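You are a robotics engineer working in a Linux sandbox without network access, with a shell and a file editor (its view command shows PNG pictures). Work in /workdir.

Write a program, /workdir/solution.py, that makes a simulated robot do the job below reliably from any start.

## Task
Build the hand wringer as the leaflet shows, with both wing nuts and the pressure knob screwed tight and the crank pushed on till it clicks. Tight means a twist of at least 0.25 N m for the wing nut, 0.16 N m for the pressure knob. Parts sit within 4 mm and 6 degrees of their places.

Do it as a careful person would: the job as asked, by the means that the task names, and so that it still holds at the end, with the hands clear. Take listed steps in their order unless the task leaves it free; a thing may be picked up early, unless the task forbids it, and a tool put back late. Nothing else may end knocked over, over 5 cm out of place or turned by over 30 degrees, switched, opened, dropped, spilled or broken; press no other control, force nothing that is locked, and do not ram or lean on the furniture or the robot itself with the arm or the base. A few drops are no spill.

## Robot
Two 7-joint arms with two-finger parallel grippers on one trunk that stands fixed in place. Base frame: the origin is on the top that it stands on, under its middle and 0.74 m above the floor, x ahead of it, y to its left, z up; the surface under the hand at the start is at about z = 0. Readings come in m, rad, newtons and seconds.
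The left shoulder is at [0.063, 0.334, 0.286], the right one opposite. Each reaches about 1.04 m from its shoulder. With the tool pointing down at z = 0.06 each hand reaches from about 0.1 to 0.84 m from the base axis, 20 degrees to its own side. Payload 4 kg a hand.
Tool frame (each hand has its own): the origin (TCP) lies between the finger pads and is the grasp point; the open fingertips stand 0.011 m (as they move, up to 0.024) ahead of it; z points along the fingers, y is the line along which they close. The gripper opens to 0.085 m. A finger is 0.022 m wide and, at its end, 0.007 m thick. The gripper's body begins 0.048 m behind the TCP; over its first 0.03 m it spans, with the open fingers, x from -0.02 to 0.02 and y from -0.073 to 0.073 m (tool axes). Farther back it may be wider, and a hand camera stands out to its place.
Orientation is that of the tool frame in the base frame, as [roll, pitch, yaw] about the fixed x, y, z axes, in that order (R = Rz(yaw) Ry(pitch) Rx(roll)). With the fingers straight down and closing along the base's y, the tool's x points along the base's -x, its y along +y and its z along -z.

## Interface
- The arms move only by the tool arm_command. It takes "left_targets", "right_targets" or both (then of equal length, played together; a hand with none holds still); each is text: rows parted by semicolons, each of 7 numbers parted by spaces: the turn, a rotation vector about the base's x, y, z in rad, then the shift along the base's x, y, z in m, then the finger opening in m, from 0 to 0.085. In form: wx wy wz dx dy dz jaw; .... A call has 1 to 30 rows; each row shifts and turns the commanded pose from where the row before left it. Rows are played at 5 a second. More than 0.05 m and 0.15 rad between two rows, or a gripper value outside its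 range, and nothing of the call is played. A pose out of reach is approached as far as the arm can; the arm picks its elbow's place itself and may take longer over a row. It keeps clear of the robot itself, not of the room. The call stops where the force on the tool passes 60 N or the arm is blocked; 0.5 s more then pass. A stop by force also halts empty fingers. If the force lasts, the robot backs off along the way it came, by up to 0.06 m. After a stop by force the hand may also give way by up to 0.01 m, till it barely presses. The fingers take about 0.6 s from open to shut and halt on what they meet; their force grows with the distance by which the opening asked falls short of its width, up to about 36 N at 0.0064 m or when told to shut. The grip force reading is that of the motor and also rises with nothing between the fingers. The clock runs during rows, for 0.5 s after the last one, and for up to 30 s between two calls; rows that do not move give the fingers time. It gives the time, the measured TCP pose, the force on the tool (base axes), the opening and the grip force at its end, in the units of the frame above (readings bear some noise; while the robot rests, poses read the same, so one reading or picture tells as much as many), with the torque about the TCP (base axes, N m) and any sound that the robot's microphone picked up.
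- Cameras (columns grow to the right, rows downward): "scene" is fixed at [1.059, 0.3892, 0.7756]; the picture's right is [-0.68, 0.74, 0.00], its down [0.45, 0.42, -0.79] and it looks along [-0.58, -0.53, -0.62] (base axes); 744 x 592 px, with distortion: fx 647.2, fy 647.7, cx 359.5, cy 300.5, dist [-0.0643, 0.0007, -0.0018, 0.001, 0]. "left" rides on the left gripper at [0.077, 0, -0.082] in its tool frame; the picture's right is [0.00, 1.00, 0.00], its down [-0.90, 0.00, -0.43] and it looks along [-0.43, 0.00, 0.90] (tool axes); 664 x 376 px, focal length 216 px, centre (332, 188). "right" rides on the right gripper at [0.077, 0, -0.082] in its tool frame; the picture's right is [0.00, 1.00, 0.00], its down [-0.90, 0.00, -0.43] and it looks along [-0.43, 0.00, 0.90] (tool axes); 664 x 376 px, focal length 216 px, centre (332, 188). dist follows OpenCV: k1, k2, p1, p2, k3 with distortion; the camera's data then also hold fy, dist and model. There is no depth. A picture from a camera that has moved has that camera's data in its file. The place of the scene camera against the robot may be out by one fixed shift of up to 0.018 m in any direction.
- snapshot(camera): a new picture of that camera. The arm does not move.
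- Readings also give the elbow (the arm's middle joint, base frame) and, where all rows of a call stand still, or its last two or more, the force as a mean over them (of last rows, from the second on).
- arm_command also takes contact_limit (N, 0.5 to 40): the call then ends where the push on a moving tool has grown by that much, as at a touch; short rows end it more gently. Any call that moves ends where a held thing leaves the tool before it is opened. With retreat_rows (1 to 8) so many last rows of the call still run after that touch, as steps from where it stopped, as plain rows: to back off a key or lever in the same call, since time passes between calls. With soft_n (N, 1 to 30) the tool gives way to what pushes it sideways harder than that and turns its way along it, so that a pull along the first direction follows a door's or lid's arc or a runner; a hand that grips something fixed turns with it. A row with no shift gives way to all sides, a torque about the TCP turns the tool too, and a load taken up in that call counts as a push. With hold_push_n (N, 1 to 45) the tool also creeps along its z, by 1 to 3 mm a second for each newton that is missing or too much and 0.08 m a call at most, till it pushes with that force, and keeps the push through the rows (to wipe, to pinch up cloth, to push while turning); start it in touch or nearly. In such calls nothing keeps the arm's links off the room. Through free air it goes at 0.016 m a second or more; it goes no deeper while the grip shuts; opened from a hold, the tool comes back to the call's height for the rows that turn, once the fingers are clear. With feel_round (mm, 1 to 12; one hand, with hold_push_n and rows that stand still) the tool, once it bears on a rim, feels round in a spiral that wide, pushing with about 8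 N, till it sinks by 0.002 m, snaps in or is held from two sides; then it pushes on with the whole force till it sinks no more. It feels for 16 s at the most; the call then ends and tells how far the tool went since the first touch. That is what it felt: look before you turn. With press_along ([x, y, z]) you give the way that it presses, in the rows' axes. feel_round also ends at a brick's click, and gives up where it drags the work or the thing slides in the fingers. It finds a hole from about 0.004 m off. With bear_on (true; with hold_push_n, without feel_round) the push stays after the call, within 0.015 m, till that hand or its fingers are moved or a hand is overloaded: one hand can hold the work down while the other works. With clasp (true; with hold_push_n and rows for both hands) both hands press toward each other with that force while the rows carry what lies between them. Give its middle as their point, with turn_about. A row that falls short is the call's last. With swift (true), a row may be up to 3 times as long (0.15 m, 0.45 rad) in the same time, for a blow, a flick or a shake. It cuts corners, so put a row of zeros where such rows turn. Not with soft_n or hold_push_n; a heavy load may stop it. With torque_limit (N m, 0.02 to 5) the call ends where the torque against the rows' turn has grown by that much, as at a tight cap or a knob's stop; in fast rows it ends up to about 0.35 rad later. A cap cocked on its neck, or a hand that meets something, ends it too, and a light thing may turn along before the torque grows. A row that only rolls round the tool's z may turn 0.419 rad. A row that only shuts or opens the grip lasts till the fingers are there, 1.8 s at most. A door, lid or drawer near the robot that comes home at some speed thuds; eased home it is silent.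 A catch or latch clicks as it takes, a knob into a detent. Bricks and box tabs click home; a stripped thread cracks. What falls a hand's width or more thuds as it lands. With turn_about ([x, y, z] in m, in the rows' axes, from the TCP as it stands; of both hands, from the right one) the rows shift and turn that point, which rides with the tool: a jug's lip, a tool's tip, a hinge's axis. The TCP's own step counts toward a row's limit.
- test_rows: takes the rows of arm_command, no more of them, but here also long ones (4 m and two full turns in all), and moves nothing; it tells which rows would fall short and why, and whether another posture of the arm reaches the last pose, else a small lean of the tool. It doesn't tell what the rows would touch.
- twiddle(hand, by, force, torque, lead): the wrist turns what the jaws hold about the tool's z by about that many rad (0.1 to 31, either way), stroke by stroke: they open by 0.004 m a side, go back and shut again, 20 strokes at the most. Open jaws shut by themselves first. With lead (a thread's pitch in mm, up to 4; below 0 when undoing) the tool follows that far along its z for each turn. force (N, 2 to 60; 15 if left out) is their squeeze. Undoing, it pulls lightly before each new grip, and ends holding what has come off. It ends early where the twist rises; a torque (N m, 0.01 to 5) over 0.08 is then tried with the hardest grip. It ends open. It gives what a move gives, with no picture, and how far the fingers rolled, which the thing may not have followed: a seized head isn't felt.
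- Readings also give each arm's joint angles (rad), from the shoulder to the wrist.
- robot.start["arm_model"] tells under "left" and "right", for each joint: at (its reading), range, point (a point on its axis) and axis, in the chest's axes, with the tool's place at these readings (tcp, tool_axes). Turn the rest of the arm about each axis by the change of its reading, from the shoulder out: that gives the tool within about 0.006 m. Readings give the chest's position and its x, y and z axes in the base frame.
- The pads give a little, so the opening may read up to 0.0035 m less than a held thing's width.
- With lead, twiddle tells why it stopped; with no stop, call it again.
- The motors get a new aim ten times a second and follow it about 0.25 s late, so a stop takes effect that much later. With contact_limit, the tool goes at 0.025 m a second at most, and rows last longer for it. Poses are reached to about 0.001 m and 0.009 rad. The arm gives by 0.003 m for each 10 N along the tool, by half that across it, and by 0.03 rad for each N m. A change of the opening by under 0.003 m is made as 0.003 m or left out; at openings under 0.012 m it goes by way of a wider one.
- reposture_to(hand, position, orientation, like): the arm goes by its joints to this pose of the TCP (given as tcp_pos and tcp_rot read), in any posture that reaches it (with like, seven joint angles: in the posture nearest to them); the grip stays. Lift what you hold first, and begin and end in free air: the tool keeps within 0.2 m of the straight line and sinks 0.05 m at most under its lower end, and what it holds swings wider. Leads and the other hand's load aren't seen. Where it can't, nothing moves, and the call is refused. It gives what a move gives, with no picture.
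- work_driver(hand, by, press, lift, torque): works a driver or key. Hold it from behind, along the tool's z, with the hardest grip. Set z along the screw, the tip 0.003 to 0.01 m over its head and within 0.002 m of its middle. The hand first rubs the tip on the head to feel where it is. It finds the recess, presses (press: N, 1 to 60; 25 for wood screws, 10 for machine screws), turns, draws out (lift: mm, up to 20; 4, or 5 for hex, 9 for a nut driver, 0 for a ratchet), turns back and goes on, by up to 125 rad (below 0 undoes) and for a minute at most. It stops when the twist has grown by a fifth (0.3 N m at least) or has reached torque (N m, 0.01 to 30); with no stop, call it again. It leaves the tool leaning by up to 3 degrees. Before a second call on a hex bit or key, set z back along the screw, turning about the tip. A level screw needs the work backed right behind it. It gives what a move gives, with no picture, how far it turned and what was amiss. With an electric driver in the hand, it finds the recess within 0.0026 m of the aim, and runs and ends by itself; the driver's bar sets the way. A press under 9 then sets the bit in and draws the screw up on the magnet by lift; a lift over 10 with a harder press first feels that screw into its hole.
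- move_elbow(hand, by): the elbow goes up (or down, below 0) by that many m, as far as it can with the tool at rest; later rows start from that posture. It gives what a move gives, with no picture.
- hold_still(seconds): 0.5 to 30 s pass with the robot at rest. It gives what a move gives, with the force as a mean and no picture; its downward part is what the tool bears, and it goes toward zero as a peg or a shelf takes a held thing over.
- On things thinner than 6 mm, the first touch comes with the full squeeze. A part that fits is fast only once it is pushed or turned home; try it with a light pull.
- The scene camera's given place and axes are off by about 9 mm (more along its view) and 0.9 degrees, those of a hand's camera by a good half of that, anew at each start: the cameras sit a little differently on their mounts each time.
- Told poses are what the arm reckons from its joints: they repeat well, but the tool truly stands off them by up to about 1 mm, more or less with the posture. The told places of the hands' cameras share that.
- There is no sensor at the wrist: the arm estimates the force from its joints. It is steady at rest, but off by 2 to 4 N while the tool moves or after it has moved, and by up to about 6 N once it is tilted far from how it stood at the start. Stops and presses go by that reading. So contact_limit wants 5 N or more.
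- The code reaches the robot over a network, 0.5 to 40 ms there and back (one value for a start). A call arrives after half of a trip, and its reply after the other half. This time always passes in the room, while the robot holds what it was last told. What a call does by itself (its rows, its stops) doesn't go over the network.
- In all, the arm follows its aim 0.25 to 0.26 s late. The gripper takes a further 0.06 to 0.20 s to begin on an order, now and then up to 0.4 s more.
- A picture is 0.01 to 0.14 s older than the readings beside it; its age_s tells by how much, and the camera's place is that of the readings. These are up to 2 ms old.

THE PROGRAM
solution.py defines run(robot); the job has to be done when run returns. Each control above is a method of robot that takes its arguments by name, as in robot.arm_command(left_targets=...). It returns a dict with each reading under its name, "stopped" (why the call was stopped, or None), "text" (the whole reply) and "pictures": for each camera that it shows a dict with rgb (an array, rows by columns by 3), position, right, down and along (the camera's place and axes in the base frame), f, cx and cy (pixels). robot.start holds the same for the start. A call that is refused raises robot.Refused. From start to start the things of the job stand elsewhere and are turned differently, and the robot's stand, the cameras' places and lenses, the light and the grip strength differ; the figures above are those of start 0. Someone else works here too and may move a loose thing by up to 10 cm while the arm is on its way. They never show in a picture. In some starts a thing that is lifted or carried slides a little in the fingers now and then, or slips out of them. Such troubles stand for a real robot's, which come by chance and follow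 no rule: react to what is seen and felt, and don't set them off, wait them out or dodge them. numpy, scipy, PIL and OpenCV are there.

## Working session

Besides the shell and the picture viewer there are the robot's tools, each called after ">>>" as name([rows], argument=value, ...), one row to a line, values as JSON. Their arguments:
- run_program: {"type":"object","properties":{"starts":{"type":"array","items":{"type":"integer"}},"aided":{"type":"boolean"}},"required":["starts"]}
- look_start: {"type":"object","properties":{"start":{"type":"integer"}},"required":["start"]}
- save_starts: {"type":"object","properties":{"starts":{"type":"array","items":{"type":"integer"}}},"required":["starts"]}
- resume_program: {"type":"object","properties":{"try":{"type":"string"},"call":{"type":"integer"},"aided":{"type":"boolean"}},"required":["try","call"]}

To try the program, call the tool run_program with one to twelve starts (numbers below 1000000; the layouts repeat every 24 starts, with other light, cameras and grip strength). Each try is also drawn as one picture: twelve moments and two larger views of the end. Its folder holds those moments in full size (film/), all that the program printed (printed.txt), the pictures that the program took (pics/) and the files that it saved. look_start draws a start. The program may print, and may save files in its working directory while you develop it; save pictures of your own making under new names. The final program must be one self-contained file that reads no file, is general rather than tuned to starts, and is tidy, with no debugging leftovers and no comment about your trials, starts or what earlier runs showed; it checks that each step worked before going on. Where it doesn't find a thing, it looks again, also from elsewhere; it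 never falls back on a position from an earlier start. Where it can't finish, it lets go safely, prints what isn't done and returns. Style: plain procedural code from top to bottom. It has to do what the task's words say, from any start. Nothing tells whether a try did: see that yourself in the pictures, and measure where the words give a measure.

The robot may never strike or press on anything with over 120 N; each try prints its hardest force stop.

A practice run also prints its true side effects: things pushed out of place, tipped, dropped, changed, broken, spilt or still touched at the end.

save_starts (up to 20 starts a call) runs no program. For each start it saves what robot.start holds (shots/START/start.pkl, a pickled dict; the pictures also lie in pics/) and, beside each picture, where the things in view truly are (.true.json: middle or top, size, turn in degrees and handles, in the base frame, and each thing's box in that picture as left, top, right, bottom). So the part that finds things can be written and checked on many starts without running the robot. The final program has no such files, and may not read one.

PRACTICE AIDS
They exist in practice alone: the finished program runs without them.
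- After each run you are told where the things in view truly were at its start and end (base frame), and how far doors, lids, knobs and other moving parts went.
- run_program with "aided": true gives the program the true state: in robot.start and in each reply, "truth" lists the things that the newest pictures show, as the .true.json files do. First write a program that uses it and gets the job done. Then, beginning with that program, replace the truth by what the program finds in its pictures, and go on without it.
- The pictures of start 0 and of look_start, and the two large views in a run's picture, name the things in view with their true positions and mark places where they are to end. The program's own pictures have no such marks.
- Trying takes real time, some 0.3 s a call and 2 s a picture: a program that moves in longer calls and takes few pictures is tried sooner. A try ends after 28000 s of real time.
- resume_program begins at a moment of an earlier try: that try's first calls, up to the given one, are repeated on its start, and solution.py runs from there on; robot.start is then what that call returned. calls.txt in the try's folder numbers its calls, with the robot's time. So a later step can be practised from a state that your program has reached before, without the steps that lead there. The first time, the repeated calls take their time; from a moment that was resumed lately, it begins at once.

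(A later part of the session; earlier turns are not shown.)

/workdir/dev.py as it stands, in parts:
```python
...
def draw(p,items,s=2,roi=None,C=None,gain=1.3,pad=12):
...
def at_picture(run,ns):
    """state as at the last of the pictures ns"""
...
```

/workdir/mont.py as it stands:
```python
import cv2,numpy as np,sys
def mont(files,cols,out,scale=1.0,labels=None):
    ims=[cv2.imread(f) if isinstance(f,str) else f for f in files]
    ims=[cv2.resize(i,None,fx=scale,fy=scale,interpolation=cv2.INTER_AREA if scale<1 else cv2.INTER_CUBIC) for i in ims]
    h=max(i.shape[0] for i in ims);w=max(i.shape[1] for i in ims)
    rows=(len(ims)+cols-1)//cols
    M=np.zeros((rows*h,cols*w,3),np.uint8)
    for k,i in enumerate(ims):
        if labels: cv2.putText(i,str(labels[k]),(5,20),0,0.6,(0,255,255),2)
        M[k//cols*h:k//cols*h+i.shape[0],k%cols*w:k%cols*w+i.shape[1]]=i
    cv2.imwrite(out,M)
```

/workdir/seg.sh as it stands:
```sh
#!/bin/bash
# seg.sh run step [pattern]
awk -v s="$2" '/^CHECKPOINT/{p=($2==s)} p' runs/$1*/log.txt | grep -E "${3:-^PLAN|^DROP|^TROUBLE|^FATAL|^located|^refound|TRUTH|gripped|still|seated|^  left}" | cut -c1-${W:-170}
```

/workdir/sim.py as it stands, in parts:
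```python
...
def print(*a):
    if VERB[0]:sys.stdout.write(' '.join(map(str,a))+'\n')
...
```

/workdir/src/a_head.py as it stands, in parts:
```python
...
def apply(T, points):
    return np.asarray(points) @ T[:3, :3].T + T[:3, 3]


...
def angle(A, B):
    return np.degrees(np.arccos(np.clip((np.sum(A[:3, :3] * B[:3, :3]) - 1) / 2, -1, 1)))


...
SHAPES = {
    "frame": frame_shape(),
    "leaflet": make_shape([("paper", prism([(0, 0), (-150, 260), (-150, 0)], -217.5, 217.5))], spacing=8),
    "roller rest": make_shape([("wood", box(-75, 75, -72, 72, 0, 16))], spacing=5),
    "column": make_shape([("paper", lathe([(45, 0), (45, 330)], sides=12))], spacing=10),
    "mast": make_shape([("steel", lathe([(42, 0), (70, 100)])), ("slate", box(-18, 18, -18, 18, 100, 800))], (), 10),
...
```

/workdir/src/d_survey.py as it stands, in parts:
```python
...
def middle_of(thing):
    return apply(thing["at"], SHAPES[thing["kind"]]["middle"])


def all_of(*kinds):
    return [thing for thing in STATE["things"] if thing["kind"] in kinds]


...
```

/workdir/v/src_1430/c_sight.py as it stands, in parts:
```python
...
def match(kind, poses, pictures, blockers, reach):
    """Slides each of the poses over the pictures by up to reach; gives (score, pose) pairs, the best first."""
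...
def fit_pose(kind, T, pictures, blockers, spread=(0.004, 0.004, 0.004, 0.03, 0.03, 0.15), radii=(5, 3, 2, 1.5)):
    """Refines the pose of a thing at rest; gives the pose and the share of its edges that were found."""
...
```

```bash
cd /workdir; cat src/b_motion.py
```

```text
# ---------------------------------------------------------------- the arms

def order(name, **arguments):
    reply = getattr(STATE["robot"], name)(**arguments)
    if "left_tcp_pos" in reply:
        STATE["reading"] = reply
    if any(row.startswith("heard") and ("snap" in row or "click" in row) for row in reply["text"].splitlines()):
        STATE["clicked"] = True
    STATE["calls"] = STATE.get("calls", 0) + 1; STATE["truth"] = reply.get("truth") or STATE.get("truth")  # DEV
    log(STATE["calls"], name, {k: v for k, v in arguments.items() if "targets" not in k and k not in ("like", "orientation", "position")}, reply.get("clock"), reply["stopped"] or "", *["NOTE " + l for l in reply["text"].splitlines() if not l.startswith(("left_", "right_", "clock", "chest", "right joints", "left joints", "stopped", "stops so far", "hardest press")) and name != "snapshot"])  # DEV
    return reply


def reading(hand, name):
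    return np.array(STATE["reading"][f"{hand}_{name}"])


def tool(hand):
    """The tool's measured pose, brought into line with the places that its camera reports."""
    return pose(reading(hand, "tcp_pos") + STATE[hand]["bias"],
                Rotation.from_euler("xyz", reading(hand, "tcp_rot")).as_matrix())


def set_up_arm(hand):
    """Reads the arm as a ball shoulder, a hinge elbow and a ball wrist."""
    start = STATE["reading"]
    model = start["arm_model"][hand]
    shoulder, elbow, wrist, tcp = np.array([*model["point"][1::2], model["tcp"]])
    links = np.array([elbow - shoulder, wrist - elbow, tcp - wrist])
    signs = np.ones(7)
    signs[::2] = np.sign(np.sum(np.vstack([Z, links]) * model["axis"][::2], 1))
    arm = STATE[hand] = {"shoulder": shoulder + start["chest position"], "lengths": np.linalg.norm(links, axis=1),
                         "signs": signs, "range": np.array(model["range"]), "flange": np.eye(3),
                         "bias": np.zeros(3), "datum": np.zeros(3), "jaw": 0.085, "held": None, "mount": np.eye(4)}
    arm["aim"] = tool(hand)
    arm["flange"] = forward(hand, model["at"])[0][:3, :3].T @ np.array(model["tool_axes"]).T
    arm["parked"] = arm_spine(hand, posture(hand, parking(hand)))
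    STATE["things"].append({"kind": "column", "at": pose(arm["shoulder"] * (1, 1, 0))})


def forward(hand, joints):
    """The tool's pose at these joint angles, and the places of shoulder, elbow and wrist."""
    arm = STATE[hand]
    q = arm["signs"] * joints
    axes, places = np.eye(3), [arm["shoulder"]]
    for angles, length in zip(q[:6].reshape(3, 2), arm["lengths"]):
        axes = axes @ Rotation.from_euler("ZY", angles).as_matrix()
        places.append(places[-1] + length * axes[:, 2])
    return pose(places[3], axes @ turn(Z, np.degrees(q[6]))[:3, :3] @ arm["flange"]), np.array(places[:3])


def aim_link(axes, direction, bend):
    """The two joint angles that point a link along direction, and the link's axes then."""
    d = np.einsum("nji,nj->ni", axes, direction)
    roll, pitch = np.arctan2(bend * d[:, 1], bend * d[:, 0]), bend * np.arccos(d[:, 2].clip(-1, 1))
    return roll, pitch, axes @ Rotation.from_euler("ZY", np.c_[roll, pitch]).as_matrix()


def postures(hand, T):
    """Joint angles that reach T with the elbow raised and the joints off their stops, each with its strain."""
    arm = STATE[hand]
    upper, fore, last = arm["lengths"]
    span = T[:3, 3] - last * T[:3, 2] - arm["shoulder"]
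    far = np.linalg.norm(span)
    if not 0.255 < far < upper + fore - 0.012:
        return np.zeros((0, 7)), np.zeros(0)
    swivel, shoulder_bend, wrist_bend = np.array(list(
        itertools.product(np.radians(np.arange(-80, 81, 10)), (1, -1), (1, -1)))).T
    side = unit(np.cross(Z, span))
    ahead = (upper ** 2 - fore ** 2 + far ** 2) / (2 * far)
    elbow = ahead * span / far + np.sqrt(upper ** 2 - ahead ** 2) * (
        np.outer(np.cos(swivel), np.cross(span / far, side)) + np.outer(np.sin(swivel), side))
    q1, q2, axes = aim_link(np.tile(np.eye(3), (len(elbow), 1, 1)), elbow / upper, shoulder_bend)
    q3, q4, axes = aim_link(axes, (span - elbow) / fore, 1)
    q5, q6, axes = aim_link(axes, np.tile(T[:3, 2], (len(elbow), 1)), wrist_bend)
    rest = np.einsum("nji,j->ni", axes, T[:3, :3] @ arm["flange"][0])
    q = np.c_[q1, q2, q3, q4, q5, q6, np.arctan2(rest[:, 1], rest[:, 0])] * arm["signs"]
    slack = np.minimum(q - arm["range"][:, 0], arm["range"][:, 1] - q)
    strain = (np.sum((0.45 - slack).clip(0) ** 2, 1) * 10 + swivel ** 2 + 0.3 * q[:, 2] ** 2 + 0.15 * q[:, 4] ** 2
              + 20 * (0.65 - np.abs(q6)).clip(0) ** 2 + 2 * (wrist_bend < 0))
    good = np.all(slack > (0.1, 0.1, 0.1, 0.04, 0.1, 0.08, 0.1), 1) & (elbow[:, 2] > -0.02)
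    return q[good], strain[good]


def posture(hand, T, near=None, pull=0.1):
    """The easiest posture that reaches T, drawn toward the joint angles near; None where there is none."""
    q, strain = postures(hand, T)
    if near is not None:
        strain = strain + pull * np.sum((q - near) ** 2, 1)
    return q[strain.argmin()] if len(q) else None


def arm_spine(hand, joints):
    """Points along the middle of the upper arm, the forearm and the wrist."""
    T, places = forward(hand, joints)
    places = np.vstack([places, apply(T, (0, 0, -0.12))])
    return np.vstack([np.linspace(a, b, 10) for a, b in zip(places, places[1:])])


def link_room(hand, joints, other_joints=None):
    """The room that the links have to spare from the top, the tall things, the trunk and the other arm, which is
    parked or at these joint angles."""
    spine, other = arm_spine(hand, joints), other_hand(hand)
    ours, theirs = (np.linspace(STATE[one]["shoulder"] * (1, 1, 0), STATE[one]["shoulder"], 8) for one in (hand, other))
    theirs = np.vstack([theirs, STATE[other]["parked"] if other_joints is None else arm_spine(other, other_joints)])
    return min(spine[:20, 2].min() - 0.065, cdist(spine, np.linspace(0 * Z, 0.9 * Z, 20)).min() - 0.115,
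               cdist(spine, theirs).min() - 0.145, cdist(spine[18:], ours).min() - 0.125,
               *(depth_in(SHAPES[thing["kind"]], apply(inv(thing["at"]), spine[2:20]), 0.1) - 0.065
                 for thing in STATE["things"] if thing["kind"] in ("frame", "leaflet")))


def room_now(hand, joints):
    return link_room(hand, joints, reading(other_hand(hand), "joint angles"))


def other_hand(hand):
    return HANDS[1 - HANDS.index(hand)]


def loose_things(but=()):
    """The things whose places are known and that no hand holds."""
    but = [*but, *(STATE[hand]["held"]["thing"] for hand in HANDS if STATE[hand]["held"])]
    return [thing for thing in STATE["things"] if not thing.get("lost") and not any(thing is other for other in but)]


def is_clear(shape, T, margin, things):
    """Whether a shape at T keeps the margin from all these things."""
    if not things:
        return True
    ours = T[:3, :3] @ shape["points"].T + T[:3, 3:]
    theirs = np.array([apply(thing["at"], SHAPES[thing["kind"]]["box"]) for thing in things])
    near = np.all((theirs.max(1) > ours.min(1) - margin) & (theirs.min(1) < ours.max(1) + margin), 1)
    return all(clearance(shape, T, SHAPES[thing["kind"]], thing["at"], margin) >= margin
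               for thing in itertools.compress(things, near))


def hand_and_load(hand):
    """The shapes that move with a hand, and their poses in its tool frame."""
    held = STATE[hand]["held"]
    if not held:
        return [(hand_model(STATE[hand]["jaw"]), np.eye(4))]
    return [(hand_model(held["width"]), np.eye(4)), (SHAPES[held["thing"]["kind"]], inv(held["at"]))]


def way_clear(hand, poses, margin, floor):
    """Whether the hand and what it holds keep the margin from everything and stay above the floor at these poses."""
    things, other = loose_things(), other_hand(hand)
    return all(lowest(shape, T @ offset) > floor and is_clear(shape, T @ offset, margin, things)
               and all(clearance(shape, T @ offset, theirs, tool(other) @ B, margin) >= margin
                       for theirs, B in hand_and_load(other))
               for T in poses for shape, offset in hand_and_load(hand))


def line(A, B, step=0.02):
    count = int(max(distance(A, B) / step, angle(A, B) / 8)) + 1
    return [blend(A, B, (i + 1) / count) for i in range(count)]


def after_move(hand, reply, goal):
    """Notes where the hand is aimed now, and where what it holds has got to."""
    arm = STATE[hand]
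    arrived = not reply["stopped"] and distance(tool(hand), goal) < 0.005 and angle(tool(hand), goal) < 2.5
    arm["aim"] = goal if arrived else tool(hand)
    log("   ", hand, "off", (tool(hand)[:3, 3] - goal[:3, 3]) / MM, "%.1f" % angle(tool(hand), goal), "q", reading(hand, "joint angles"), "F", reading(hand, "wrist_force"), "T", reading(hand, "ft_torque"), "w %.1f" % (reading(hand, "grip_width") / MM))  # DEV
    for holder in HANDS:
        held = STATE[holder]["held"]
        if held:
            held["thing"]["at"] = STATE[holder]["aim"] @ inv(held["at"])
            dev_drop(holder)  # DEV
            if reading(holder, "grip_width") < held["width"] - 0.0055:
                held["thing"]["lost"], STATE[holder]["held"] = True, None
                raise RuntimeError(f"the {held['thing']['kind']} slipped out of the fingers")
    return arrived


def play(hand, count, rotation, offset, **options):
    """Turns and shifts the tool in so many equal rows; tells whether it arrived."""
    start = STATE[hand]["aim"]
    row = " ".join(f"{value:.6f}" for value in (*rotation / count, *offset / count, STATE[hand]["jaw"]))
    reply = order("arm_command", **{f"{hand}_targets": "; ".join([row] * count)}, **options)
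    return after_move(hand, reply, pose(offset) @ about(start[:3, 3], nudge([0, 0, 0, *rotation])) @ start)


def glide(hand, goal, step=0.04, **options):
    """Moves the tool along a straight line; tells whether it arrived."""
    start = STATE[hand]["aim"]
    count = min(int(max(distance(start, goal) / step, angle(start, goal) / 7)) + 1, 30)
    return play(hand, count, rotvec(goal @ inv(start)), (goal - start)[:3, 3], **options)


def roll(hand, radians, ahead=0.0, step=0.17, **options):
    """Turns the tool about the line of its fingers, slowly enough for the wrist alone to follow."""
    z = STATE[hand]["aim"][:3, 2]
    return play(hand, int(abs(radians) / step) + 1, radians * z, ahead * z, **options)


def set_jaw(hand, opening):
    STATE[hand]["jaw"] = float(np.clip(opening, 0, 0.085))
    glide(hand, STATE[hand]["aim"])
    return float(reading(hand, "grip_width"))


def swing(hand, joints, goal):
    """Moves by the joints to the posture that reaches goal, in stages; tells whether it arrived."""
    start = reading(hand, "joint angles")
    stages = int(np.abs((joints - start) * (1, 1, 1, 1, 1, 1, 0.4)).max() / 0.9) + 1
    for stage in range(1, stages + 1):
        like = start + (joints - start) * stage / stages
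        T = goal if stage == stages else forward(hand, like)[0]
        try:
            reply = order("reposture_to", hand=hand, position=(T[:3, 3] - STATE[hand]["bias"]).tolist(), like=like.tolist(),
                          orientation=Rotation.from_matrix(T[:3, :3]).as_euler("xyz").tolist())
        except STATE["robot"].Refused as refusal:
            log("refused", hand, reading(hand, "joint angles"), like, tool(hand)[:3, 3], T[:3, 3], reading(other_hand(hand), "joint angles"), STATE[hand]["held"] and STATE[hand]["held"]["thing"]["kind"])  # DEV
            return False
        if not after_move(hand, reply, T):
            return False
    return True


def raised(hand, T, joints):
    """T and poses ever higher above it to which the hand has a straight way, each with its posture."""
    found, least = [(T, joints)], min(0, room_now(hand, joints) - 0.003)
    inward = unit((STATE[hand]["shoulder"] - T[:3, 3]) * (1, 1, 0))
    for rise in (0.05, 0.1, 0.16, 0.23, 0.3):
        for way in (Z, Z + 0.5 * inward, Z - T[:3, 2], Z - 0.5 * inward):
            up = pose(rise * way / way[2].clip(1)) @ T
            q = posture(hand, up, joints, 100)
            if (q is not None and np.abs(q - joints).max() < 1.3 and room_now(hand, q) > least
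                    and way_clear(hand, line(T, up, 0.03)[1:], 0.001, 0)):
                found.append((up, q))
                break
    return found


def routes(hand, goal, joints, detours):
    """Clear routes to the goal, the shortest first: a straight rise, swings of the joints, a straight way down."""
    here = (STATE[hand]["aim"], reading(hand, "joint angles"))
    least = min(0, room_now(hand, here[1]) - 0.003, room_now(hand, joints) - 0.003)

    def swing_clear(start, end, margin=0.02):
        path = np.linspace(start, end, int(np.abs(end - start).max() / 0.07) + 3)[1:]
        return (all(room_now(hand, q) > least for q in path[::2])
                and way_clear(hand, (forward(hand, q)[0] for q in path[::-1]), margin, STATE["floor"]))

    if swing_clear(here[1], joints):
        yield [here, (goal, joints)]
    pairs = sorted(itertools.product(raised(hand, *here), raised(hand, goal, joints)),
                   key=lambda pair: 2 * max(pair[0][0][2, 3], pair[1][0][2, 3]) + pair[0][0][2, 3] + pair[1][0][2, 3])
    for first, last in pairs[1:]:
        if swing_clear(first[1], last[1]):
            yield [first, last]
    chance = np.random.default_rng(0)
    for margin in ([0.02] * 150 + [0.01] * 250) * detours:
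        first, last = pairs[chance.integers(len(pairs))]
        q = first[1] + (last[1] - first[1]) * chance.random(7) + chance.normal((0, -0.25, 0, 0, 0, 0, 0), 0.3)
        q = q.clip(*(STATE[hand]["range"] + (0.25, -0.25)).T)
        if swing_clear(first[1], q, margin) and swing_clear(q, last[1], margin):
            yield [first, (forward(hand, q)[0], q), last]


def travel(hand, goal, joints=None, detours=True):
    """Takes the hand to goal through free air; tells whether it got there."""
    arm = STATE[hand]
    joints = posture(hand, goal, reading(hand, "joint angles")) if joints is None else joints
    for failures in range(3 * (joints is not None)):
        route = next(itertools.islice(routes(hand, goal, joints, detours), failures, None), None)
        if route is None:
            break
        log("route", hand, [T[:3, 3] for T, _ in route], goal[:3, 3])  # DEV
        if ((route[0][0] is arm["aim"] or glide(hand, route[0][0])) and all(swing(hand, q, T) for T, q in route[1:])
                and (route[-1][0] is goal or glide(hand, goal))):
            return True
    return False


def parking(hand):
    side = np.sign(STATE[hand]["shoulder"][1])
    return pose(STATE[hand]["shoulder"] * (1, 1, 0) + (0.22, 0.2 * side, 0.36)) @ turn(Z, -90 * side) @ DOWN


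def go(hand, goal, near=None):
    """Takes the hand to goal, in the posture nearest to the joint angles near; the other gives way if it has to."""
    joints, other = None if near is None else posture(hand, goal, near, 100), other_hand(hand)
    if not (travel(hand, goal, joints)
            or not STATE[other]["held"] and travel(other, parking(other)) and travel(hand, goal, joints)):
        raise RuntimeError(f"the {hand} hand found no way to its goal")


def park(hand):
    """Draws the hand back to its own side, out of the other's way."""
    if distance(STATE[hand]["aim"], parking(hand)) > 0.01:
        go(hand, parking(hand))
```

```bash
cd /workdir; W=200 ./seg.sh 021_start73 15 '^picture|judge|refound|TRUTH|^PLAN|located|tumbled' | cut -c1-150 | grep -v '^picture' | sed -n 1,60p | awk 'NR<=34'; W=200 ./seg.sh 021_start73 15 '^picture' | head -5; cat t28.py; cat t27.py | head -30
```

```text
PLAN crank [('right', 0.2, 0.0), ('right', 1.7, 0.0)]  [ 0.951 -0.309  0.   ] [-16.237  27.276   0.   ] 
    judge crank [0.438 0.176 0.013] [-1.    -0.016  0.004] -30 score 1.28 share 0.30
    judge crank [0.44  0.181 0.012] [-0.999 -0.014 -0.043] -127 score 1.35 share 0.36
    judge crank [0.439 0.184 0.012] [ 1.     0.014 -0.024] -24 score 0.89 share 0.14
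    judge crank [0.451 0.167 0.035] [0.007 1.    0.011] 109 score 0.99 share 0.27
    judge crank [0.48  0.142 0.013] [ 1.    -0.001  0.005] -113 score 1.11 share 0.26
    judge crank [0.488 0.146 0.012] [ 1.     0.005 -0.004] 120 score 0.91 share 0.19
    judge crank [0.469 0.151 0.034] [0.009 1.    0.003] 171 score 0.95 share 0.22
    judge crank [0.469 0.141 0.012] [-1.     0.006 -0.017] -75 score 0.89 share 0.20
    judge crank [0.439 0.179 0.012] [-1.     0.004  0.004] 87 score 1.91 share 0.69
    judge crank [0.441 0.182 0.012] [-1.    -0.016  0.001] -55 score 1.19 share 0.33
    judge crank [0.439 0.184 0.012] [ 1.     0.013 -0.002] 29 score 1.03 share 0.23
    judge crank [0.442 0.192 0.012] [1.    0.006 0.002] 36 score 0.92 share 0.17
    judge crank [0.48  0.142 0.013] [ 1.     0.017 -0.005] 129 score 1.20 share 0.30
    judge crank [0.471 0.142 0.012] [-1.     0.02  -0.006] -128 score 1.10 share 0.26
    judge crank [0.47  0.153 0.034] [0.007 1.    0.011] 171 score 1.13 share 0.31
    judge crank [0.479 0.132 0.012] [0.997 0.081 0.005] 134 score 1.18 share 0.37
refound crank 1.91 moved [ 0.301 -0.108 -0.536] 0.5 low -0.9
PLAN crank [('right', 0.2, 0.0), ('right', 1.7, 0.0)]  [ 0.951 -0.309  0.   ] [-16.237  27.276   0.   ] 
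    judge crank [0.438 0.176 0.013] [-1.    -0.004 -0.01 ] -113 score 1.30 share 0.32
    judge crank [0.441 0.182 0.012] [-0.998 -0.011 -0.061] -136 score 1.30 share 0.35
    judge crank [0.44  0.184 0.012] [ 1.     0.003 -0.014] -43 score 0.89 share 0.14
    judge crank [0.451 0.167 0.035] [-0.014  1.     0.005] 109 score 1.01 share 0.27
    judge crank [0.48  0.142 0.013] [1.    0.008 0.02 ] -147 score 1.09 share 0.26
    judge crank [0.471 0.149 0.035] [0.004 1.    0.024] 169 score 1.10 share 0.30
    judge crank [0.494 0.15  0.012] [ 1.    -0.015  0.008] -29 score 0.93 share 0.16
    judge crank [0.47  0.141 0.012] [-1.     0.009 -0.002] -129 score 0.93 share 0.18
    judge crank [0.439 0.179 0.012] [-1.    -0.009  0.012] 5 score 1.84 share 0.63
    judge crank [0.44  0.182 0.013] [-0.999 -0.033  0.006] -46 score 1.24 share 0.36
    judge crank [0.439 0.184 0.013] [ 1.     0.007 -0.001] 33 score 1.03 share 0.25
    judge crank [0.442 0.192 0.013] [ 1.    -0.012 -0.003] -148 score 0.93 share 0.18
    judge crank [0.48  0.142 0.012] [ 1.     0.018 -0.008] 121 score 1.21 share 0.31
    judge crank [0.471 0.142 0.013] [-1.     0.011  0.006] -173 score 1.10 share 0.26
    judge crank [0.47  0.152 0.034] [0.023 1.    0.02 ] 172 score 1.13 share 0.32
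picture 269 right cam-aim [ 0.283  0.194 -0.208] cam-tcp [ 0.015  0.213 -0.115]
picture 270 right cam-aim [-0.245 -0.142  0.223] cam-tcp [ 0.141 -0.254  0.119]
picture 271 left cam-aim [ 0.228 -0.347  0.148] cam-tcp [0.345 0.343 0.365]
picture 272 left cam-aim [ 0.03  -0.359  0.32 ] cam-tcp [ 0.039  0.135 -0.207]
picture 273 right cam-aim [-0.046  0.466 -0.552] cam-tcp [ 0.148 -0.022  0.002]
from dev import *
def truth(run,n,name):
    d=pickle.load(open(glob.glob(f'runs/{run}*/P%03d.pkl'%n)[0],'rb'));return [(np.round(t['centre'],3),t.get('tilt')) for t in d['truth'] or [] if t['name'].endswith(name)]
if __name__=='__main__':
  for run,ns in(('021_start75',(76,80,84,88)),('021_start73',(82,88,94,100,110,120))):
    for n in ns:print(run,n,truth(run,n,'washer'))
  P=at_picture('021_start75',[125,126,139,140][2:]);nut=min(all_of('wing nut'),key=lambda t:abs(t['at'][2,2]))
  for r in(-22,0,22):
    T,s=fit_pose('wing nut',nut['at']@turn(Z,r),P,[],[.002]*3+[.15]*3,(3,2,2,1.5));print(T[2,:3],s,lowest(SHAPES['wing nut'],T))
from dev import *
ims=[]
def crop(p,c,half=22,s=6):
    u=pixels(p,apply(inv(camera(p)),c)).round().astype(int);im=np.pad(draw(p,[],1),((half,half),(half,half),(0,0)))
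    if not(0<u[0]<664 and 0<u[1]<376):return np.zeros((2*half*s,2*half*s,3),np.uint8)
    return cv2.resize(im[u[1]:u[1]+2*half,u[0]:u[0]+2*half],None,fx=s,fy=s,interpolation=cv2.INTER_CUBIC)
if __name__=='__main__':
  for run,ns,c in(('021_start75',[125,126,139,140],(70.23,0,0)),('021_start73',[143,144,145,146],None)):
    P=at_picture(run,ns);nut=min(all_of('wing nut'),key=lambda t:abs(t['at'][2,2]));print(nut['at'][2,:3])
    ims+=[crop(p,middle_of(nut),33,4) for p in P]
  P=at_picture('021_start75',[75,76,77,78]);ims+=[crop(p,np.array([.454,-.411,.001]),44,3) for p in P]
  P=at_picture('021_start93',[108,109,110,111]);ims+=[crop(p,np.array([.471,-.094,.001]),66,2) for p in P]
  mont(ims,4,'v/t.png')
```

```bash
cd /workdir; sed -n '1,/^def refind/p' src/d_survey.py | sed -n '/^def examine/,$p' | head -150; grep -n '^def ' src/d_survey.py src/c_sight.py src/a_head.py dev.py | cut -d: -f3- | cut -c1-110 | tr '\n' ';'
```

```text
def examine(kind, rough, pictures, blockers):
    """Tries the ways in which a thing may lie near a rough pose; gives the best as a thing with its score."""
    shape = SHAPES[kind]
    middle = apply(rough, shape["middle"])
    views = best_views(pictures, kind, rough, blockers)
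    if not views:
        return {"kind": kind, "at": rough, "score": 0.0}
    if shape["radius"] < 0.06:
        poses = [T for floor in floors_under(kind, middle) for T in rest_poses(kind, middle, floor, 16)]
    else:
        poses = [shift(z=floor - lowest(shape, rough)) @ about(middle, turn(Z, half + yaw)) @ rough
                 for floor in floors_under(kind, middle) for half in (0, 180) for yaw in (-4, -2, 0, 2, 4)]
    starts = []
    for _, T in match(kind, poses, views, blockers, 0.012):
        if len(starts) < 4 and all(angle(T, other) > 20 or distance(T, other) > 0.004 for other in starts):
            starts.append(T)
    return max((judge(kind, T, views, blockers) for T in starts), key=lambda thing: thing["score"])


def judge(kind, start, views, blockers):
    """Fits a pose to the pictures and scores it by colours, outline and edges."""
    shape = SHAPES[kind]
    tip, sink = (0.04, 0.001) if shape["radius"] < 0.06 else (0.002, 0.0004)
    T, share = fit_pose(kind, start, views, blockers, (0.004, 0.004, sink, tip, tip, 0.15), (3, 2, 2, 1.5))
    afloat = max(0.0, abs(lowest(shape, T) - lowest(shape, start)) - 0.002)
    score = match(kind, [T], views, blockers, 0)[0][0] + share - 50 * afloat
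    log("    judge", kind, apply(T, SHAPES[kind]["middle"]), T[2, :3], "%.0f" % heading_of(T[:3, 0]), "score %.2f share %.2f" % (score, share))  # DEV
    return {"kind": kind, "at": T, "score": score}


def overlap(a, b):
    """Whether two findings claim the same piece of the top."""
    return (np.linalg.norm((middle_of(a) - middle_of(b))[:2]) < 0.014
            or clearance(SHAPES[a["kind"]], a["at"], SHAPES[b["kind"]], b["at"], 0.001) < -0.005)


def find_leaflet(pictures, frame):
    shape = SHAPES["leaflet"]
    found = []
    for T in sweep("leaflet", pictures, middle_of(frame), 0.6, [frame], 3):
        if T[:3, 0] @ frame["at"][:3, 0] < 0:
            T = about(apply(T, shape["middle"]), turn(Z, 180)) @ T
        for slide in (-0.03, 0, 0.03):
            found.append(fit_pose("leaflet", T @ shift(y=slide), pictures, [frame], (0.02, 0.02, 1e-4, 1e-4, 1e-4, 0.05),
                                  (12, 8, 5, 3, 2)))
    T, share = max(found, key=lambda pair: pair[1])
    return {"kind": "leaflet", "at": T, "score": share}


def find_rack(pictures, blockers):
    """Finds the rack under the two washers."""
    first, second = (middle_of(washer) for washer in all_of("washer"))
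    found = []
    for a, b in ((first, second), (second, first)):
        T = pose((a + b) * (0.5, 0.5, 0)) @ turn(Z, heading_of(b - a) - 90) @ shift(y=0.03515)
        views = best_views(pictures, "rack", T, blockers, 4)
        found += [judge("rack", T, views, blockers)] if views else []
    rack = max(found, key=lambda thing: thing["score"])
    return {**rack, "usual": rack["score"]}


COUNTS = ({"top bar": 1, "lower roller": 1, "upper roller": 1, "leaf spring": 1, "drip pan": 1, "feed board": 1},
          {"lower bearing": 2, "upper bearing": 2, "washer": 2, "wing nut": 2, "pressure knob": 1, "crank": 1})


def take_stock(pictures):
    """Finds the parts that aren't known yet in the pictures, the long ones first."""
    frame = all_of("frame")[0]
    for counts in COUNTS:
        blockers = screens()
        found = []
        for kind, count in counts.items():
            if len(all_of(kind)) < count:
                places = sweep(kind, pictures, apply(frame["at"], (0.05, 0, 0)), 0.66, blockers, count + 2)
                found += [examine(kind, T, pictures, blockers) for T in places]
        for thing in sorted(found, key=lambda thing: -thing["score"]):
            log("  found", thing["kind"], middle_of(thing), "%.2f" % thing["score"])  # DEV
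            if (len(all_of(thing["kind"])) < counts[thing["kind"]] and thing["score"] > 0.8
                    and not any(overlap(thing, other) for other in STATE["things"])):
                STATE["things"].append({**thing, "usual": thing["score"]})


def outline_top():
    """Notes how far the top is known to go: it bears the middles of all things."""
    STATE["top"] = ConvexHull([middle_of(thing)[:2] for thing in STATE["things"]]).equations


def map_the_top():
    """Finds the frame, the leaflet, every part and what the parts lie on."""
    pictures = survey()
    frame = all_of("frame")[0]
    STATE["things"].append(find_leaflet([p for p in pictures if p["hand"] == "right"], frame))
    STATE["floor"] = 0.05
    for far in (0.3, 0.24, None):
        take_stock(pictures)
        missing = [kind for counts in COUNTS for kind, count in counts.items() if len(all_of(kind)) < count]
        if not missing:
            break
        log("TROUBLE missing", missing)  # DEV
        if not far:
            raise RuntimeError("not found: " + ", ".join(missing))
        pictures += look_closer(frame["at"], far)
    STATE["things"].append(find_rack(pictures, all_of("frame", "leaflet")))
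    lower, upper = (thing["at"] for thing in all_of("lower roller") + all_of("upper roller"))
    STATE["things"].append({"kind": "roller rest",
                            "at": pose((lower + upper)[:3, 3] * (0.5, 0.5, 0)) @ turn(Z, heading_of(lower[:3, 0]))})
    outline_top()


def refind(thing, pictures, reach, doubt=0.7):
def view_pose(target, far, heading, slant):;def can_stand(hand, T):;def look_from(hand, poses):;def look_down(hand, target, far, headings, slant=13.5):;def heading_of(direction):;def find_frame():;def set_datum(hand, offset, pictures):;def survey():;def look_closer(frame, far):;def middle_of(thing):;def all_of(*kinds):;def screens(*but):;def best_views(pictures, kind, T, blockers, count=3):;def floors_under(kind, place):;def examine(kind, rough, pictures, blockers):;def judge(kind, start, views, blockers):;def overlap(a, b):;def find_leaflet(pictures, frame):;def find_rack(pictures, blockers):;def take_stock(pictures):;def outline_top():;def map_the_top():;def refind(thing, pictures, reach, doubt=0.7):;def read_picture(hand, shot):;def take_picture(hand):;def camera(picture):;def pixels(picture, points):;def fill(canvas, points, value):;def open_view(picture, blockers):;def colour_odds(tones):;def colour_shares(tones, colours):;def edge_field(image, faint):;def ground_maps(picture, free, middle, half, cell, colours):;def stencil(shape, T, eye, middle, cell):;def correlate(values, weights, reach):;def resting(kind, down, place, yaw):;def rest_poses(kind, place, floor, degrees):;def sweep(kind, pictures, middle, reach, blockers, count):;def match(kind, poses, pictures, blockers, reach):;def visible_edges(picture, shape, T, C, blockers):;def trace_edges(picture, shape, T, C, blockers, radius):;def fit_edges(scene, spread, radii):;def scan_edges(shape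, poses, views):;def models(things):;def fit_pose(kind, T, pictures, blockers, spread=(0.004, 0.004, 0.004, 0.03, 0.03, 0.15), radii=(5, 3, 2, 1.5);def calibrate(hand, pictures, rough):;def unit(v):;def pose(place=(0, 0, 0), axes=np.eye(3)):;def shift(x=0.0, y=0.0, z=0.0):;def nudge(v):;def turn(axis, degrees):;def turn_onto(a, b):;def about(point, motion):;def inv(T):;def apply(T, points):;def rotvec(T):;def distance(A, B):;def angle(A, B):;def between(u, v):;def blend(A, B, share):;def box(x0, x1, y0, y1, z0, z1):;def prism(outline, y0, y1):;def lathe(profile, x=0.0, y=0.0, sides=20):;def along_y(points):;def make_shape(pieces, holes=(), spacing=2.0):;def frame_shape():;def bearing_shape(colour, notch_up):;def roller_shape(colour, with_crank_end):;def spring_shape():;def pan_shape():;def fingertip(opening):;def hand_shape(opening_mm, count):;def hand_model(opening, whole=True):;def depth_in(shape, points, reach):;def clearance(a, A, b, B, reach=0.02):;def hidden(shape, points, eye):;def lowest(shape, T):;def log(*a):;def boot(i=0):;def oldpic(f,hand='right'):;def loadpic(run,n,state=False):;def draw(p,items,s=2,roi=None,C=None,gain=1.3,pad=12):;def yaw_of(T):return np.degrees(np.arctan2(T[1,0],T[0,0]));def load_survey(run):;def ray(p,u,v):;def onz(p,u,v,z=0):;def at_picture(run,ns):;def at_step(run,n):;def topview(extra=(),k=650,things=None):;def add_columns():;
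```

```bash
cd /workdir; sed -n '/^def draw/,/^def yaw_of/p;/^def at_picture/,/^def at_step/p' dev.py | cut -c1-200; cat > t29.py <<'E'
from dev import *
P=at_picture('021_start73',[269,270]);c=all_of('crank')[0]
print(middle_of(c),c['usual'],c['at'][:3,:3])
ims=[draw(p,[(SHAPES['crank'],c['at'])],1) for p in P]
P=at_picture('021_start73',[271,272]);ims+=[draw(p,[(SHAPES['crank'],c['at'])],1) for p in P]
mont(ims,2,'v/t.png')
E
python3 t29.py
```

```text
def draw(p,items,s=2,roi=None,C=None,gain=1.3,pad=12):
    C=camera(p) if C is None else C
    im=(255*(p['rgb'][:,:,::-1]/255.)**(1/gain)).astype(np.uint8)
    im=cv2.resize(im,None,fx=s,fy=s,interpolation=cv2.INTER_CUBIC);U=[]
    items=[(SHAPES[k] if isinstance(k,str) else k,T) for k,T in items]
    for shape,T in items:
        i=visible_edges(p,shape,T,C,[])
        if not len(i):continue
        d=shape['tangent'][i]*shape['length'][i][:,None]*0.25
        A,B=(pixels(p,apply(inv(C)@T,shape['at'][i]+k*d)) for k in(-1,1));U.append(A)
        for a,b in zip(A,B):cv2.line(im,tuple((((a+.5)*s-.5)*16).astype(int)),tuple((((b+.5)*s-.5)*16).astype(int)),(255,0,255),1,cv2.LINE_AA,4)
    if roi=='auto' and U:
        U=np.vstack(U);lo=np.maximum(U.min(0)-pad,0).astype(int);hi=(U.max(0)+pad).astype(int);roi=(*lo,*(hi-lo))
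    if roi and roi!='auto': im=im[roi[1]*s:(roi[1]+roi[3])*s,roi[0]*s:(roi[0]+roi[2])*s]
    return np.ascontiguousarray(im)
def yaw_of(T):return np.degrees(np.arctan2(T[1,0],T[0,0]))
def at_picture(run,ns):
    """state as at the last of the pictures ns"""
    boot(int(run.split('start')[1]))
    d=pickle.load(open(glob.glob(f'runs/{run}*/P%03d.pkl'%ns[-1])[0],'rb'))
    S=pickle.load(open(sorted(glob.glob(f'runs/{run}*/S*.pkl'))[0],'rb'))
    STATE.update({k:v for k,v in S.items() if k in('top','floor')});[STATE[h].update(d['state']['arms'][h]) for h in HANDS];STATE['things']=d['state']['things']
    for h in HANDS:
        if STATE[h]['held']:
            t=STATE[h]['held']['thing'];STATE[h]['held']['thing']=min(all_of(t['kind']),key=lambda o:distance(o['at'],t['at']))
    return [loadpic(run,n) for n in ns]
def at_step(run,n):
[0.438 0.179 0.012] 1.9174304051075 [[-0.007 -0.667  0.745]
 [ 0.022  0.745  0.667]
 [-1.     0.021  0.01 ]]
```

View /workdir/v/t.png

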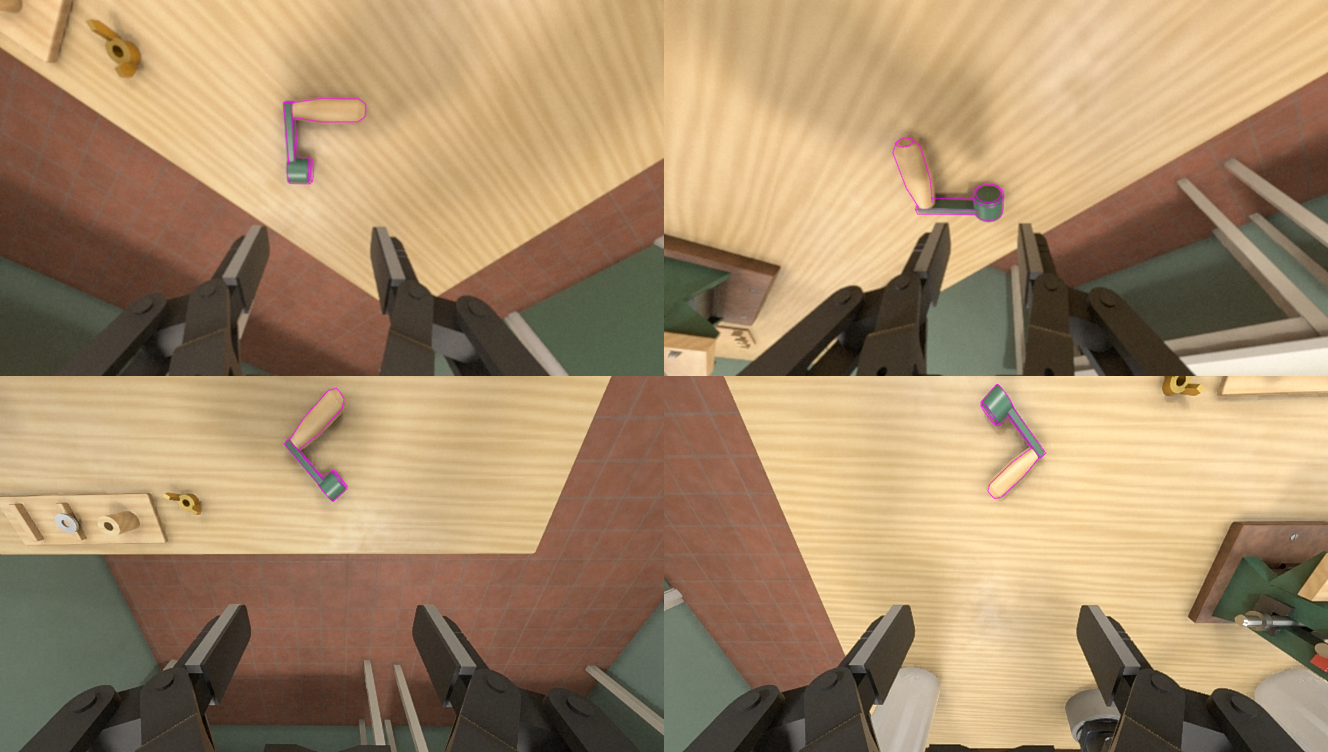

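```bash
cd /workdir; sed -n '/^def trace_edges/,/^def calibrate/p' src/c_sight.py; cat > t29.py <<'E'
from dev import *
P=at_picture('021_start73',[269,270]);c=all_of('crank')[0]
for V in ([P[0]],[P[1]],P):
    T,s=fit_pose('crank',c['at'],V,[],(0.004,0.004,0.001,.04,.04,.15),(3,2,2,1.5));print(apply(T,SHAPES['crank']['middle'])*1000,angle(T,c['at']),s, match('crank',[T],V,[],0)[0][0])
    T,s=fit_pose('crank',c['at'],V,[],(0.004,0.004,0.004,.04,.04,.15),(5,3,2,2,1.5));print('  ',apply(T,SHAPES['crank']['middle'])*1000,angle(T,c['at']),s)
ims=[draw(p,[(SHAPES['crank'],c['at'])],5,'auto') for p in P]
mont(ims,2,'v/t.png')
E
python3 t29.py
```

```text
def trace_edges(picture, shape, T, C, blockers, radius):
    """Seeks the picture's edge across each visible sample: gives samples, spots found, normals, weights, lengths."""
    index = visible_edges(picture, shape, T, C, blockers)
    if not len(index):
        return np.zeros((0, 3)), np.zeros((0, 2)), np.zeros((0, 2)), np.zeros(0), np.zeros(0)
    points = shape["at"][index]
    spot = pixels(picture, apply(inv(C) @ T, points))
    along = pixels(picture, apply(inv(C) @ T, points + 1e-4 * shape["tangent"][index])) - spot
    length = np.minimum(np.linalg.norm(along, axis=1) * 1e4 * shape["length"][index], 4)
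    along = unit(along + 1e-12)
    across = along[:, ::-1] * (-1, 1)
    steps = np.arange(-radius - 1, radius + 1.01, 0.5)
    profile = sum(cv2.remap(picture["rgb"], np.float32((spot + k * along)[:, None] + steps[:, None] * across[:, None]),
                            None, cv2.INTER_CUBIC, borderMode=cv2.BORDER_REPLICATE) for k in (-1, 0, 1)) / 3
    slope, steps = np.linalg.norm(profile[:, 2:] - profile[:, :-2], axis=2), steps[1:-1]
    inner = slope[:, 1:-1]
    merit = np.minimum(inner, 40) * np.exp(-0.5 * (steps[1:-1] / (0.6 * radius)) ** 2) * (
        (inner >= slope[:, 2:]) & (inner > slope[:, :-2]))
    peak, rows = merit.argmax(1) + 1, np.arange(len(index))
    before, top, after = slope[rows, peak - 1], slope[rows, peak], slope[rows, peak + 1]
    offset = steps[peak] + (0.25 * (before - after) / np.minimum(before - 2 * top + after, -1e-6)).clip(-0.5, 0.5)
    strength = ((top - 5) / 20).clip(0, 1) * (merit.max(1) > 0)
    return points, spot + offset[:, None] * across, across, strength, length


def fit_edges(scene, spread, radii):
    """Finds the offsets, each expected within its spread, at which the shapes' edges lie on those of the pictures.

    scene(offsets) lists (picture, shape, its pose, the camera's pose, what may hide it). Gives the offsets, the share
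    of the edges that were found, and the offsets' uncertainty.
    """
    spread = np.asarray(spread, float)
    x = np.zeros(len(spread))
    for radius in radii:
        traces = [trace_edges(*view, radius) for view in scene(x * spread)]

        def misses(values):
            return np.concatenate([np.sum((pixels(picture, apply(inv(C) @ T, points)) - spots) * across, 1)
                                   for (picture, _, T, C, _), (points, spots, across, _, _)
                                   in zip(scene(values * spread), traces)])

        strength, length = (np.concatenate([trace[k] for trace in traces]) for k in (3, 4))
        start = misses(x)
        slopes = np.array([(misses(x + 0.01 * e) - start) / 0.01 for e in np.eye(len(x))]).T
        change = np.zeros(len(x))
        for _ in range(6):
            weight = strength * length / 3 / (1 + ((start + slopes @ change) / (0.35 * radius)) ** 2) ** 2
            weight = weight / (0.5 + 0.15 * radius) ** 2
            stiffness = slopes.T @ (slopes * weight[:, None]) + np.eye(len(x))
            change = -np.linalg.solve(stiffness, slopes.T @ (weight * start) + x)
        x = x + change
    found = np.sum(length * np.sqrt(strength) * np.exp(-0.5 * ((start + slopes @ change) / 0.6) ** 2))
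    return x * spread, found / max(length.sum(), 30), np.sqrt(np.diag(np.linalg.inv(stiffness))) * spread


def scan_edges(shape, poses, views):
    """How well the edges that show at the first of the poses lie on those of the pictures at each of them."""
    scores = np.zeros(len(poses))
    for picture, C, hiding in views:
        index = visible_edges(picture, shape, poses[0], C, hiding)
        if len(index):
            moves = inv(C) @ np.array(poses)
            spots, ahead = (pixels(picture, points @ moves[:, :3, :3].transpose(0, 2, 1) + moves[:, None, :3, 3])
                            for points in (shape["at"][index], shape["at"][index] + 1e-4 * shape["tangent"][index]))
            along = ahead - spots
            length = np.minimum(np.linalg.norm(along[0], axis=1) * 1e4 * shape["length"][index], 4)
            doubled = 2 * np.arctan2(along[..., 0], -along[..., 1])
            cos, sin = (cv2.remap(values, np.float32(spots), None, cv2.INTER_LINEAR)
                        for values in edge_field(picture["rgb"], 7).values())
            scores += (cos * np.cos(doubled) + sin * np.sin(doubled)) @ length
    return scores


def models(things):
    return [(SHAPES[thing["kind"]], thing["at"]) for thing in things]


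def fit_pose(kind, T, pictures, blockers, spread=(0.004, 0.004, 0.004, 0.03, 0.03, 0.15), radii=(5, 3, 2, 1.5)):
    """Refines the pose of a thing at rest; gives the pose and the share of its edges that were found."""
    shape = SHAPES[kind]
    middle = apply(T, shape["middle"])

    def moved(offsets):
        return about(middle, nudge(offsets)) @ T

    views = [(picture, camera(picture), picture["hands"] + models(blockers)) for picture in pictures]
    offsets, share, _ = fit_edges(lambda x: [(p, shape, moved(x), C, hiding) for p, C, hiding in views], spread, radii)
    return moved(offsets), share


def calibrate(hand, pictures, rough):
[439.067 177.745  11.832] 1.4362959687317667 0.6550997687134902 1.1584908962249756
   [439.117 177.744  11.6  ] 1.4986832363788514 0.6570058580503312
[438.991 178.424  12.141] 1.993025801072018 0.5496975960397967 1.0764833688735962
   [439.008 178.368  12.081] 1.9882090588151786 0.5477843820332206
[439.226 177.726  11.445] 1.9406907769845174 0.5920112605108336 1.1217842102050781
   [439.251 177.712  11.358] 1.9517641870823599 0.5916906603141047
```

View /workdir/v/t.png

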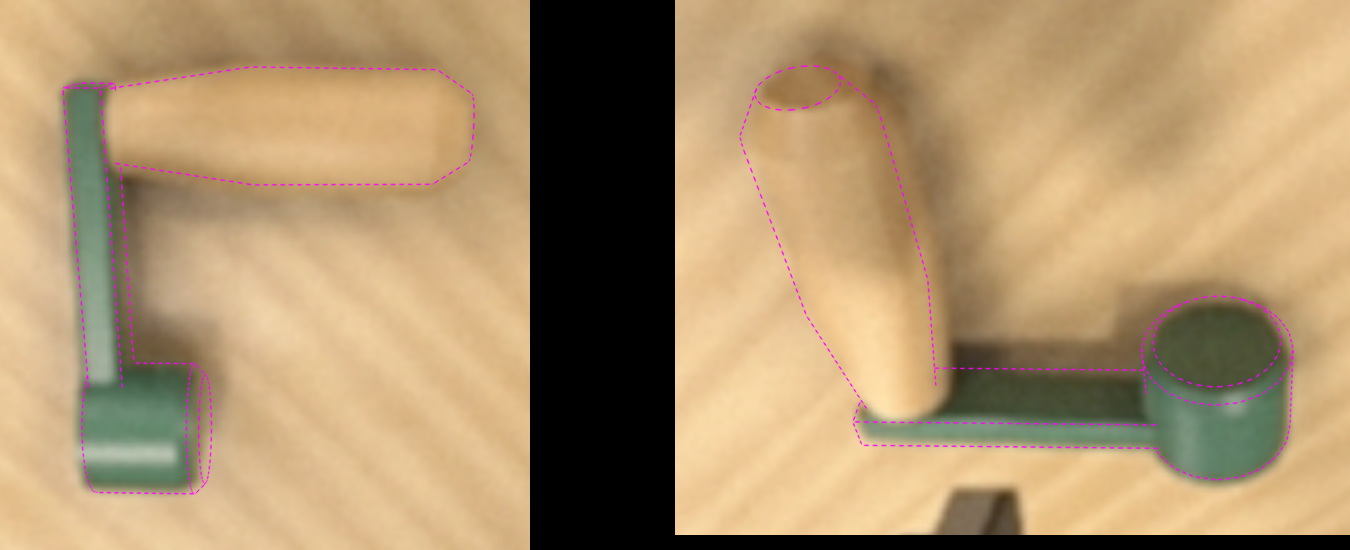

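```bash
cd /workdir; cp -r src v/src_1650; grep -n -A3 '"wing nut"\|"washer"\|"rack"\|"top bar"' src/a_head.py | cut -c1-190 | head -60; sed -n '/^RESTS/,/^def fingertip/p' src/a_head.py; sed -n '/^def resting/,/^def sweep/p' src/c_sight.py; sed -n '/^def floors_under/,/^def examine/p' src/d_survey.py; cat ed.py t23.py
```

```text
208:    "top bar": make_shape([("green", box(-28, 28, -128, 128, 0, 12)), ("brass", lathe([(13, 12), (13, 20)]))],
209-                          [((-19 * side, 112 * side, z), up, 5) for side in (1, -1) for z, up in ((12, Z), (0, -Z))]
210-                          + [((0, 0, 20), Z, 4.8)], 3),
211:    "washer": make_shape([("steel", lathe([(11.1, 0), (11.1, 2.5)]))], [((0, 0, 2.5), Z, 4.5)], 1.5),
212:    "wing nut": make_shape([("brass", lathe([(9, 0), (9, 11.3)])), ("brass", WING), ("brass", WING * (-1, 1, 1))],
213-                           [((0, 0, 11.3), Z, 4.2), ((0, 0, 0), -Z, 4.2)], 1.5),
214-    "pressure knob": make_shape([("steel", lathe([(3, 0), (4, 2), (4, 25.3)], sides=12)),
215-                                 ("black", lathe([(8, 25.3), (8, 35)])),
--
223:    "rack": make_shape([("wood", box(-29, 29, -89.3, 89.3, 0, 6.3)), ("wood", lathe([(11, 6.3), (11, 34.4)], 0, 58.1)),
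224-                        ("wood", box(-21.4, 21.4, -65.9, -58.7, 6.3, 15.7)),
225-                        ("wood", box(-21.4, 21.4, -11.6, -4.4, 6.3, 15.7))], [((0, 58.1, 34.4), Z, 4.9)]),
226-}
--
230:    "frame": [(-Z, 360)], "leaflet": [(-Z, 180)], "rack": [(-Z, 360)], "drip pan": [(-Z, 180)], "feed board": [(-Z, 180)],
231:    "lower bearing": BEARING_RESTS, "upper bearing": BEARING_RESTS, "washer": [(-Z, 1)],
232:    "lower roller": [(-Z, 360)], "upper roller": [(-Z, 180)], "top bar": [(-Z, 180)],
233-    "leaf spring": [(-Z, 180), (X, 360)],
234:    "wing nut": [(-Z, 180), (Z, 180), (unit((0, 1, 0.1)), 360)],
235-    "pressure knob": [(X, 360), (Z, 1), (unit((1, 0, -0.39)), 360)],
236-    "crank": [(X, 360), (-X, 360), (-Y, 360)],
237-}
--
239:LEVELS = {"frame": 0.015, "leaflet": 0.0, "rack": 0.006, "drip pan": 0.018, "feed board": 0.01, "lower bearing": 0.015,
240:          "upper bearing": 0.015, "washer": 0.018, "lower roller": 0.026, "upper roller": 0.026, "top bar": 0.011,
241:          "leaf spring": 0.012, "wing nut": 0.01, "pressure knob": 0.02, "crank": 0.013}
242-# The heights at which the rack and the roller rest hold their parts.
243:FLOORS = {"washer": 0.0157, "lower roller": 0.006, "upper roller": 0.006}
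244-
245-
246-def fingertip(opening):
RESTS = {
    "frame": [(-Z, 360)], "leaflet": [(-Z, 180)], "rack": [(-Z, 360)], "drip pan": [(-Z, 180)], "feed board": [(-Z, 180)],
    "lower bearing": BEARING_RESTS, "upper bearing": BEARING_RESTS, "washer": [(-Z, 1)],
    "lower roller": [(-Z, 360)], "upper roller": [(-Z, 180)], "top bar": [(-Z, 180)],
    "leaf spring": [(-Z, 180), (X, 360)],
    "wing nut": [(-Z, 180), (Z, 180), (unit((0, 1, 0.1)), 360)],
    "pressure knob": [(X, 360), (Z, 1), (unit((1, 0, -0.39)), 360)],
    "crank": [(X, 360), (-X, 360), (-Y, 360)],
}
# The height at which a kind's outline is sought when it lies on the top.
LEVELS = {"frame": 0.015, "leaflet": 0.0, "rack": 0.006, "drip pan": 0.018, "feed board": 0.01, "lower bearing": 0.015,
          "upper bearing": 0.015, "washer": 0.018, "lower roller": 0.026, "upper roller": 0.026, "top bar": 0.011,
          "leaf spring": 0.012, "wing nut": 0.01, "pressure knob": 0.02, "crank": 0.013}
# The heights at which the rack and the roller rest hold their parts.
FLOORS = {"washer": 0.0157, "lower roller": 0.006, "upper roller": 0.006}


def fingertip(opening):
def resting(kind, down, place, yaw):
    """The pose of a thing that lies with this direction of its own pointing down, its middle over place."""
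    shape = SHAPES[kind]
    T = turn(Z, yaw) @ (turn(X, 180) if down[2] == 1 else turn_onto(down, -Z)) @ pose(-shape["middle"])
    return shift(place[0], place[1], place[2] - lowest(shape, T)) @ T


def rest_poses(kind, place, floor, degrees):
    return [resting(kind, down, (place[0], place[1], floor), yaw) for down, period in RESTS[kind]
            for yaw in np.linspace(0, period, int(period / degrees) + 1, endpoint=False)]


def sweep(kind, pictures, middle, reach, blockers, count):
def floors_under(kind, place):
    """The heights at which a thing over this place may rest."""
    floors = [0.0, FLOORS.get(kind, 0.0)]
    for thing in loose_things():
        if thing["kind"] not in (kind, "leaflet", "roller rest") and SHAPES[thing["kind"]]["radius"] > 0.06:
            spot = apply(inv(thing["at"]), place)[:2]
            floors += [high[2] + thing["at"][2, 3] for low, high in SHAPES[thing["kind"]]["bounds"]
                       if np.all(spot > low[:2] - 0.008) and np.all(spot < high[:2] + 0.008)]
    return [floor for i, floor in enumerate(floors)
            if floor < 0.03 and all(abs(floor - other) > 0.0045 for other in floors[:i])]


def examine(kind, rough, pictures, blockers):
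def sub(path, a, b, new):
    s=open(path).read();i=s.index(a);j=s.index(b,i) if b else len(s);open(path,'w').write(s[:i]+new+s[j:])
def rep(path,a,b):
    s=open(path).read();assert a in s,a;open(path,'w').write(s.replace(a,b))
A,B,C,D,E,F,Y,ZZ=('src/%s.py'%n for n in 'a_head b_motion c_sight d_survey e_plan f_hands y_run z_dev'.split())
from dev import *
import time
VERB[0]=True
run,kind,a,b=sys.argv[1],sys.argv[2],int(sys.argv[3]),int(sys.argv[4])
P=at_picture(run,list(range(a,b+1)));add_columns()
thing=all_of(kind)[0];print(thing['at'][:3,3],thing.get('lost'),[ (p['hand'],camera(p)[:3,3].round(2)) for p in P])
t=time.time();ok=locate(thing,P,0.25);print(ok,time.time()-t,middle_of(thing),thing.get('place') and (thing['place']['rise'],thing['place']['way']))
V=best_views(P,kind,thing['at'],loose_things([thing]),4)
mont([draw(p,[(kind,thing['at'])],2,'auto',pad=40) for p in V],2,'v/t.png') if V else None
```

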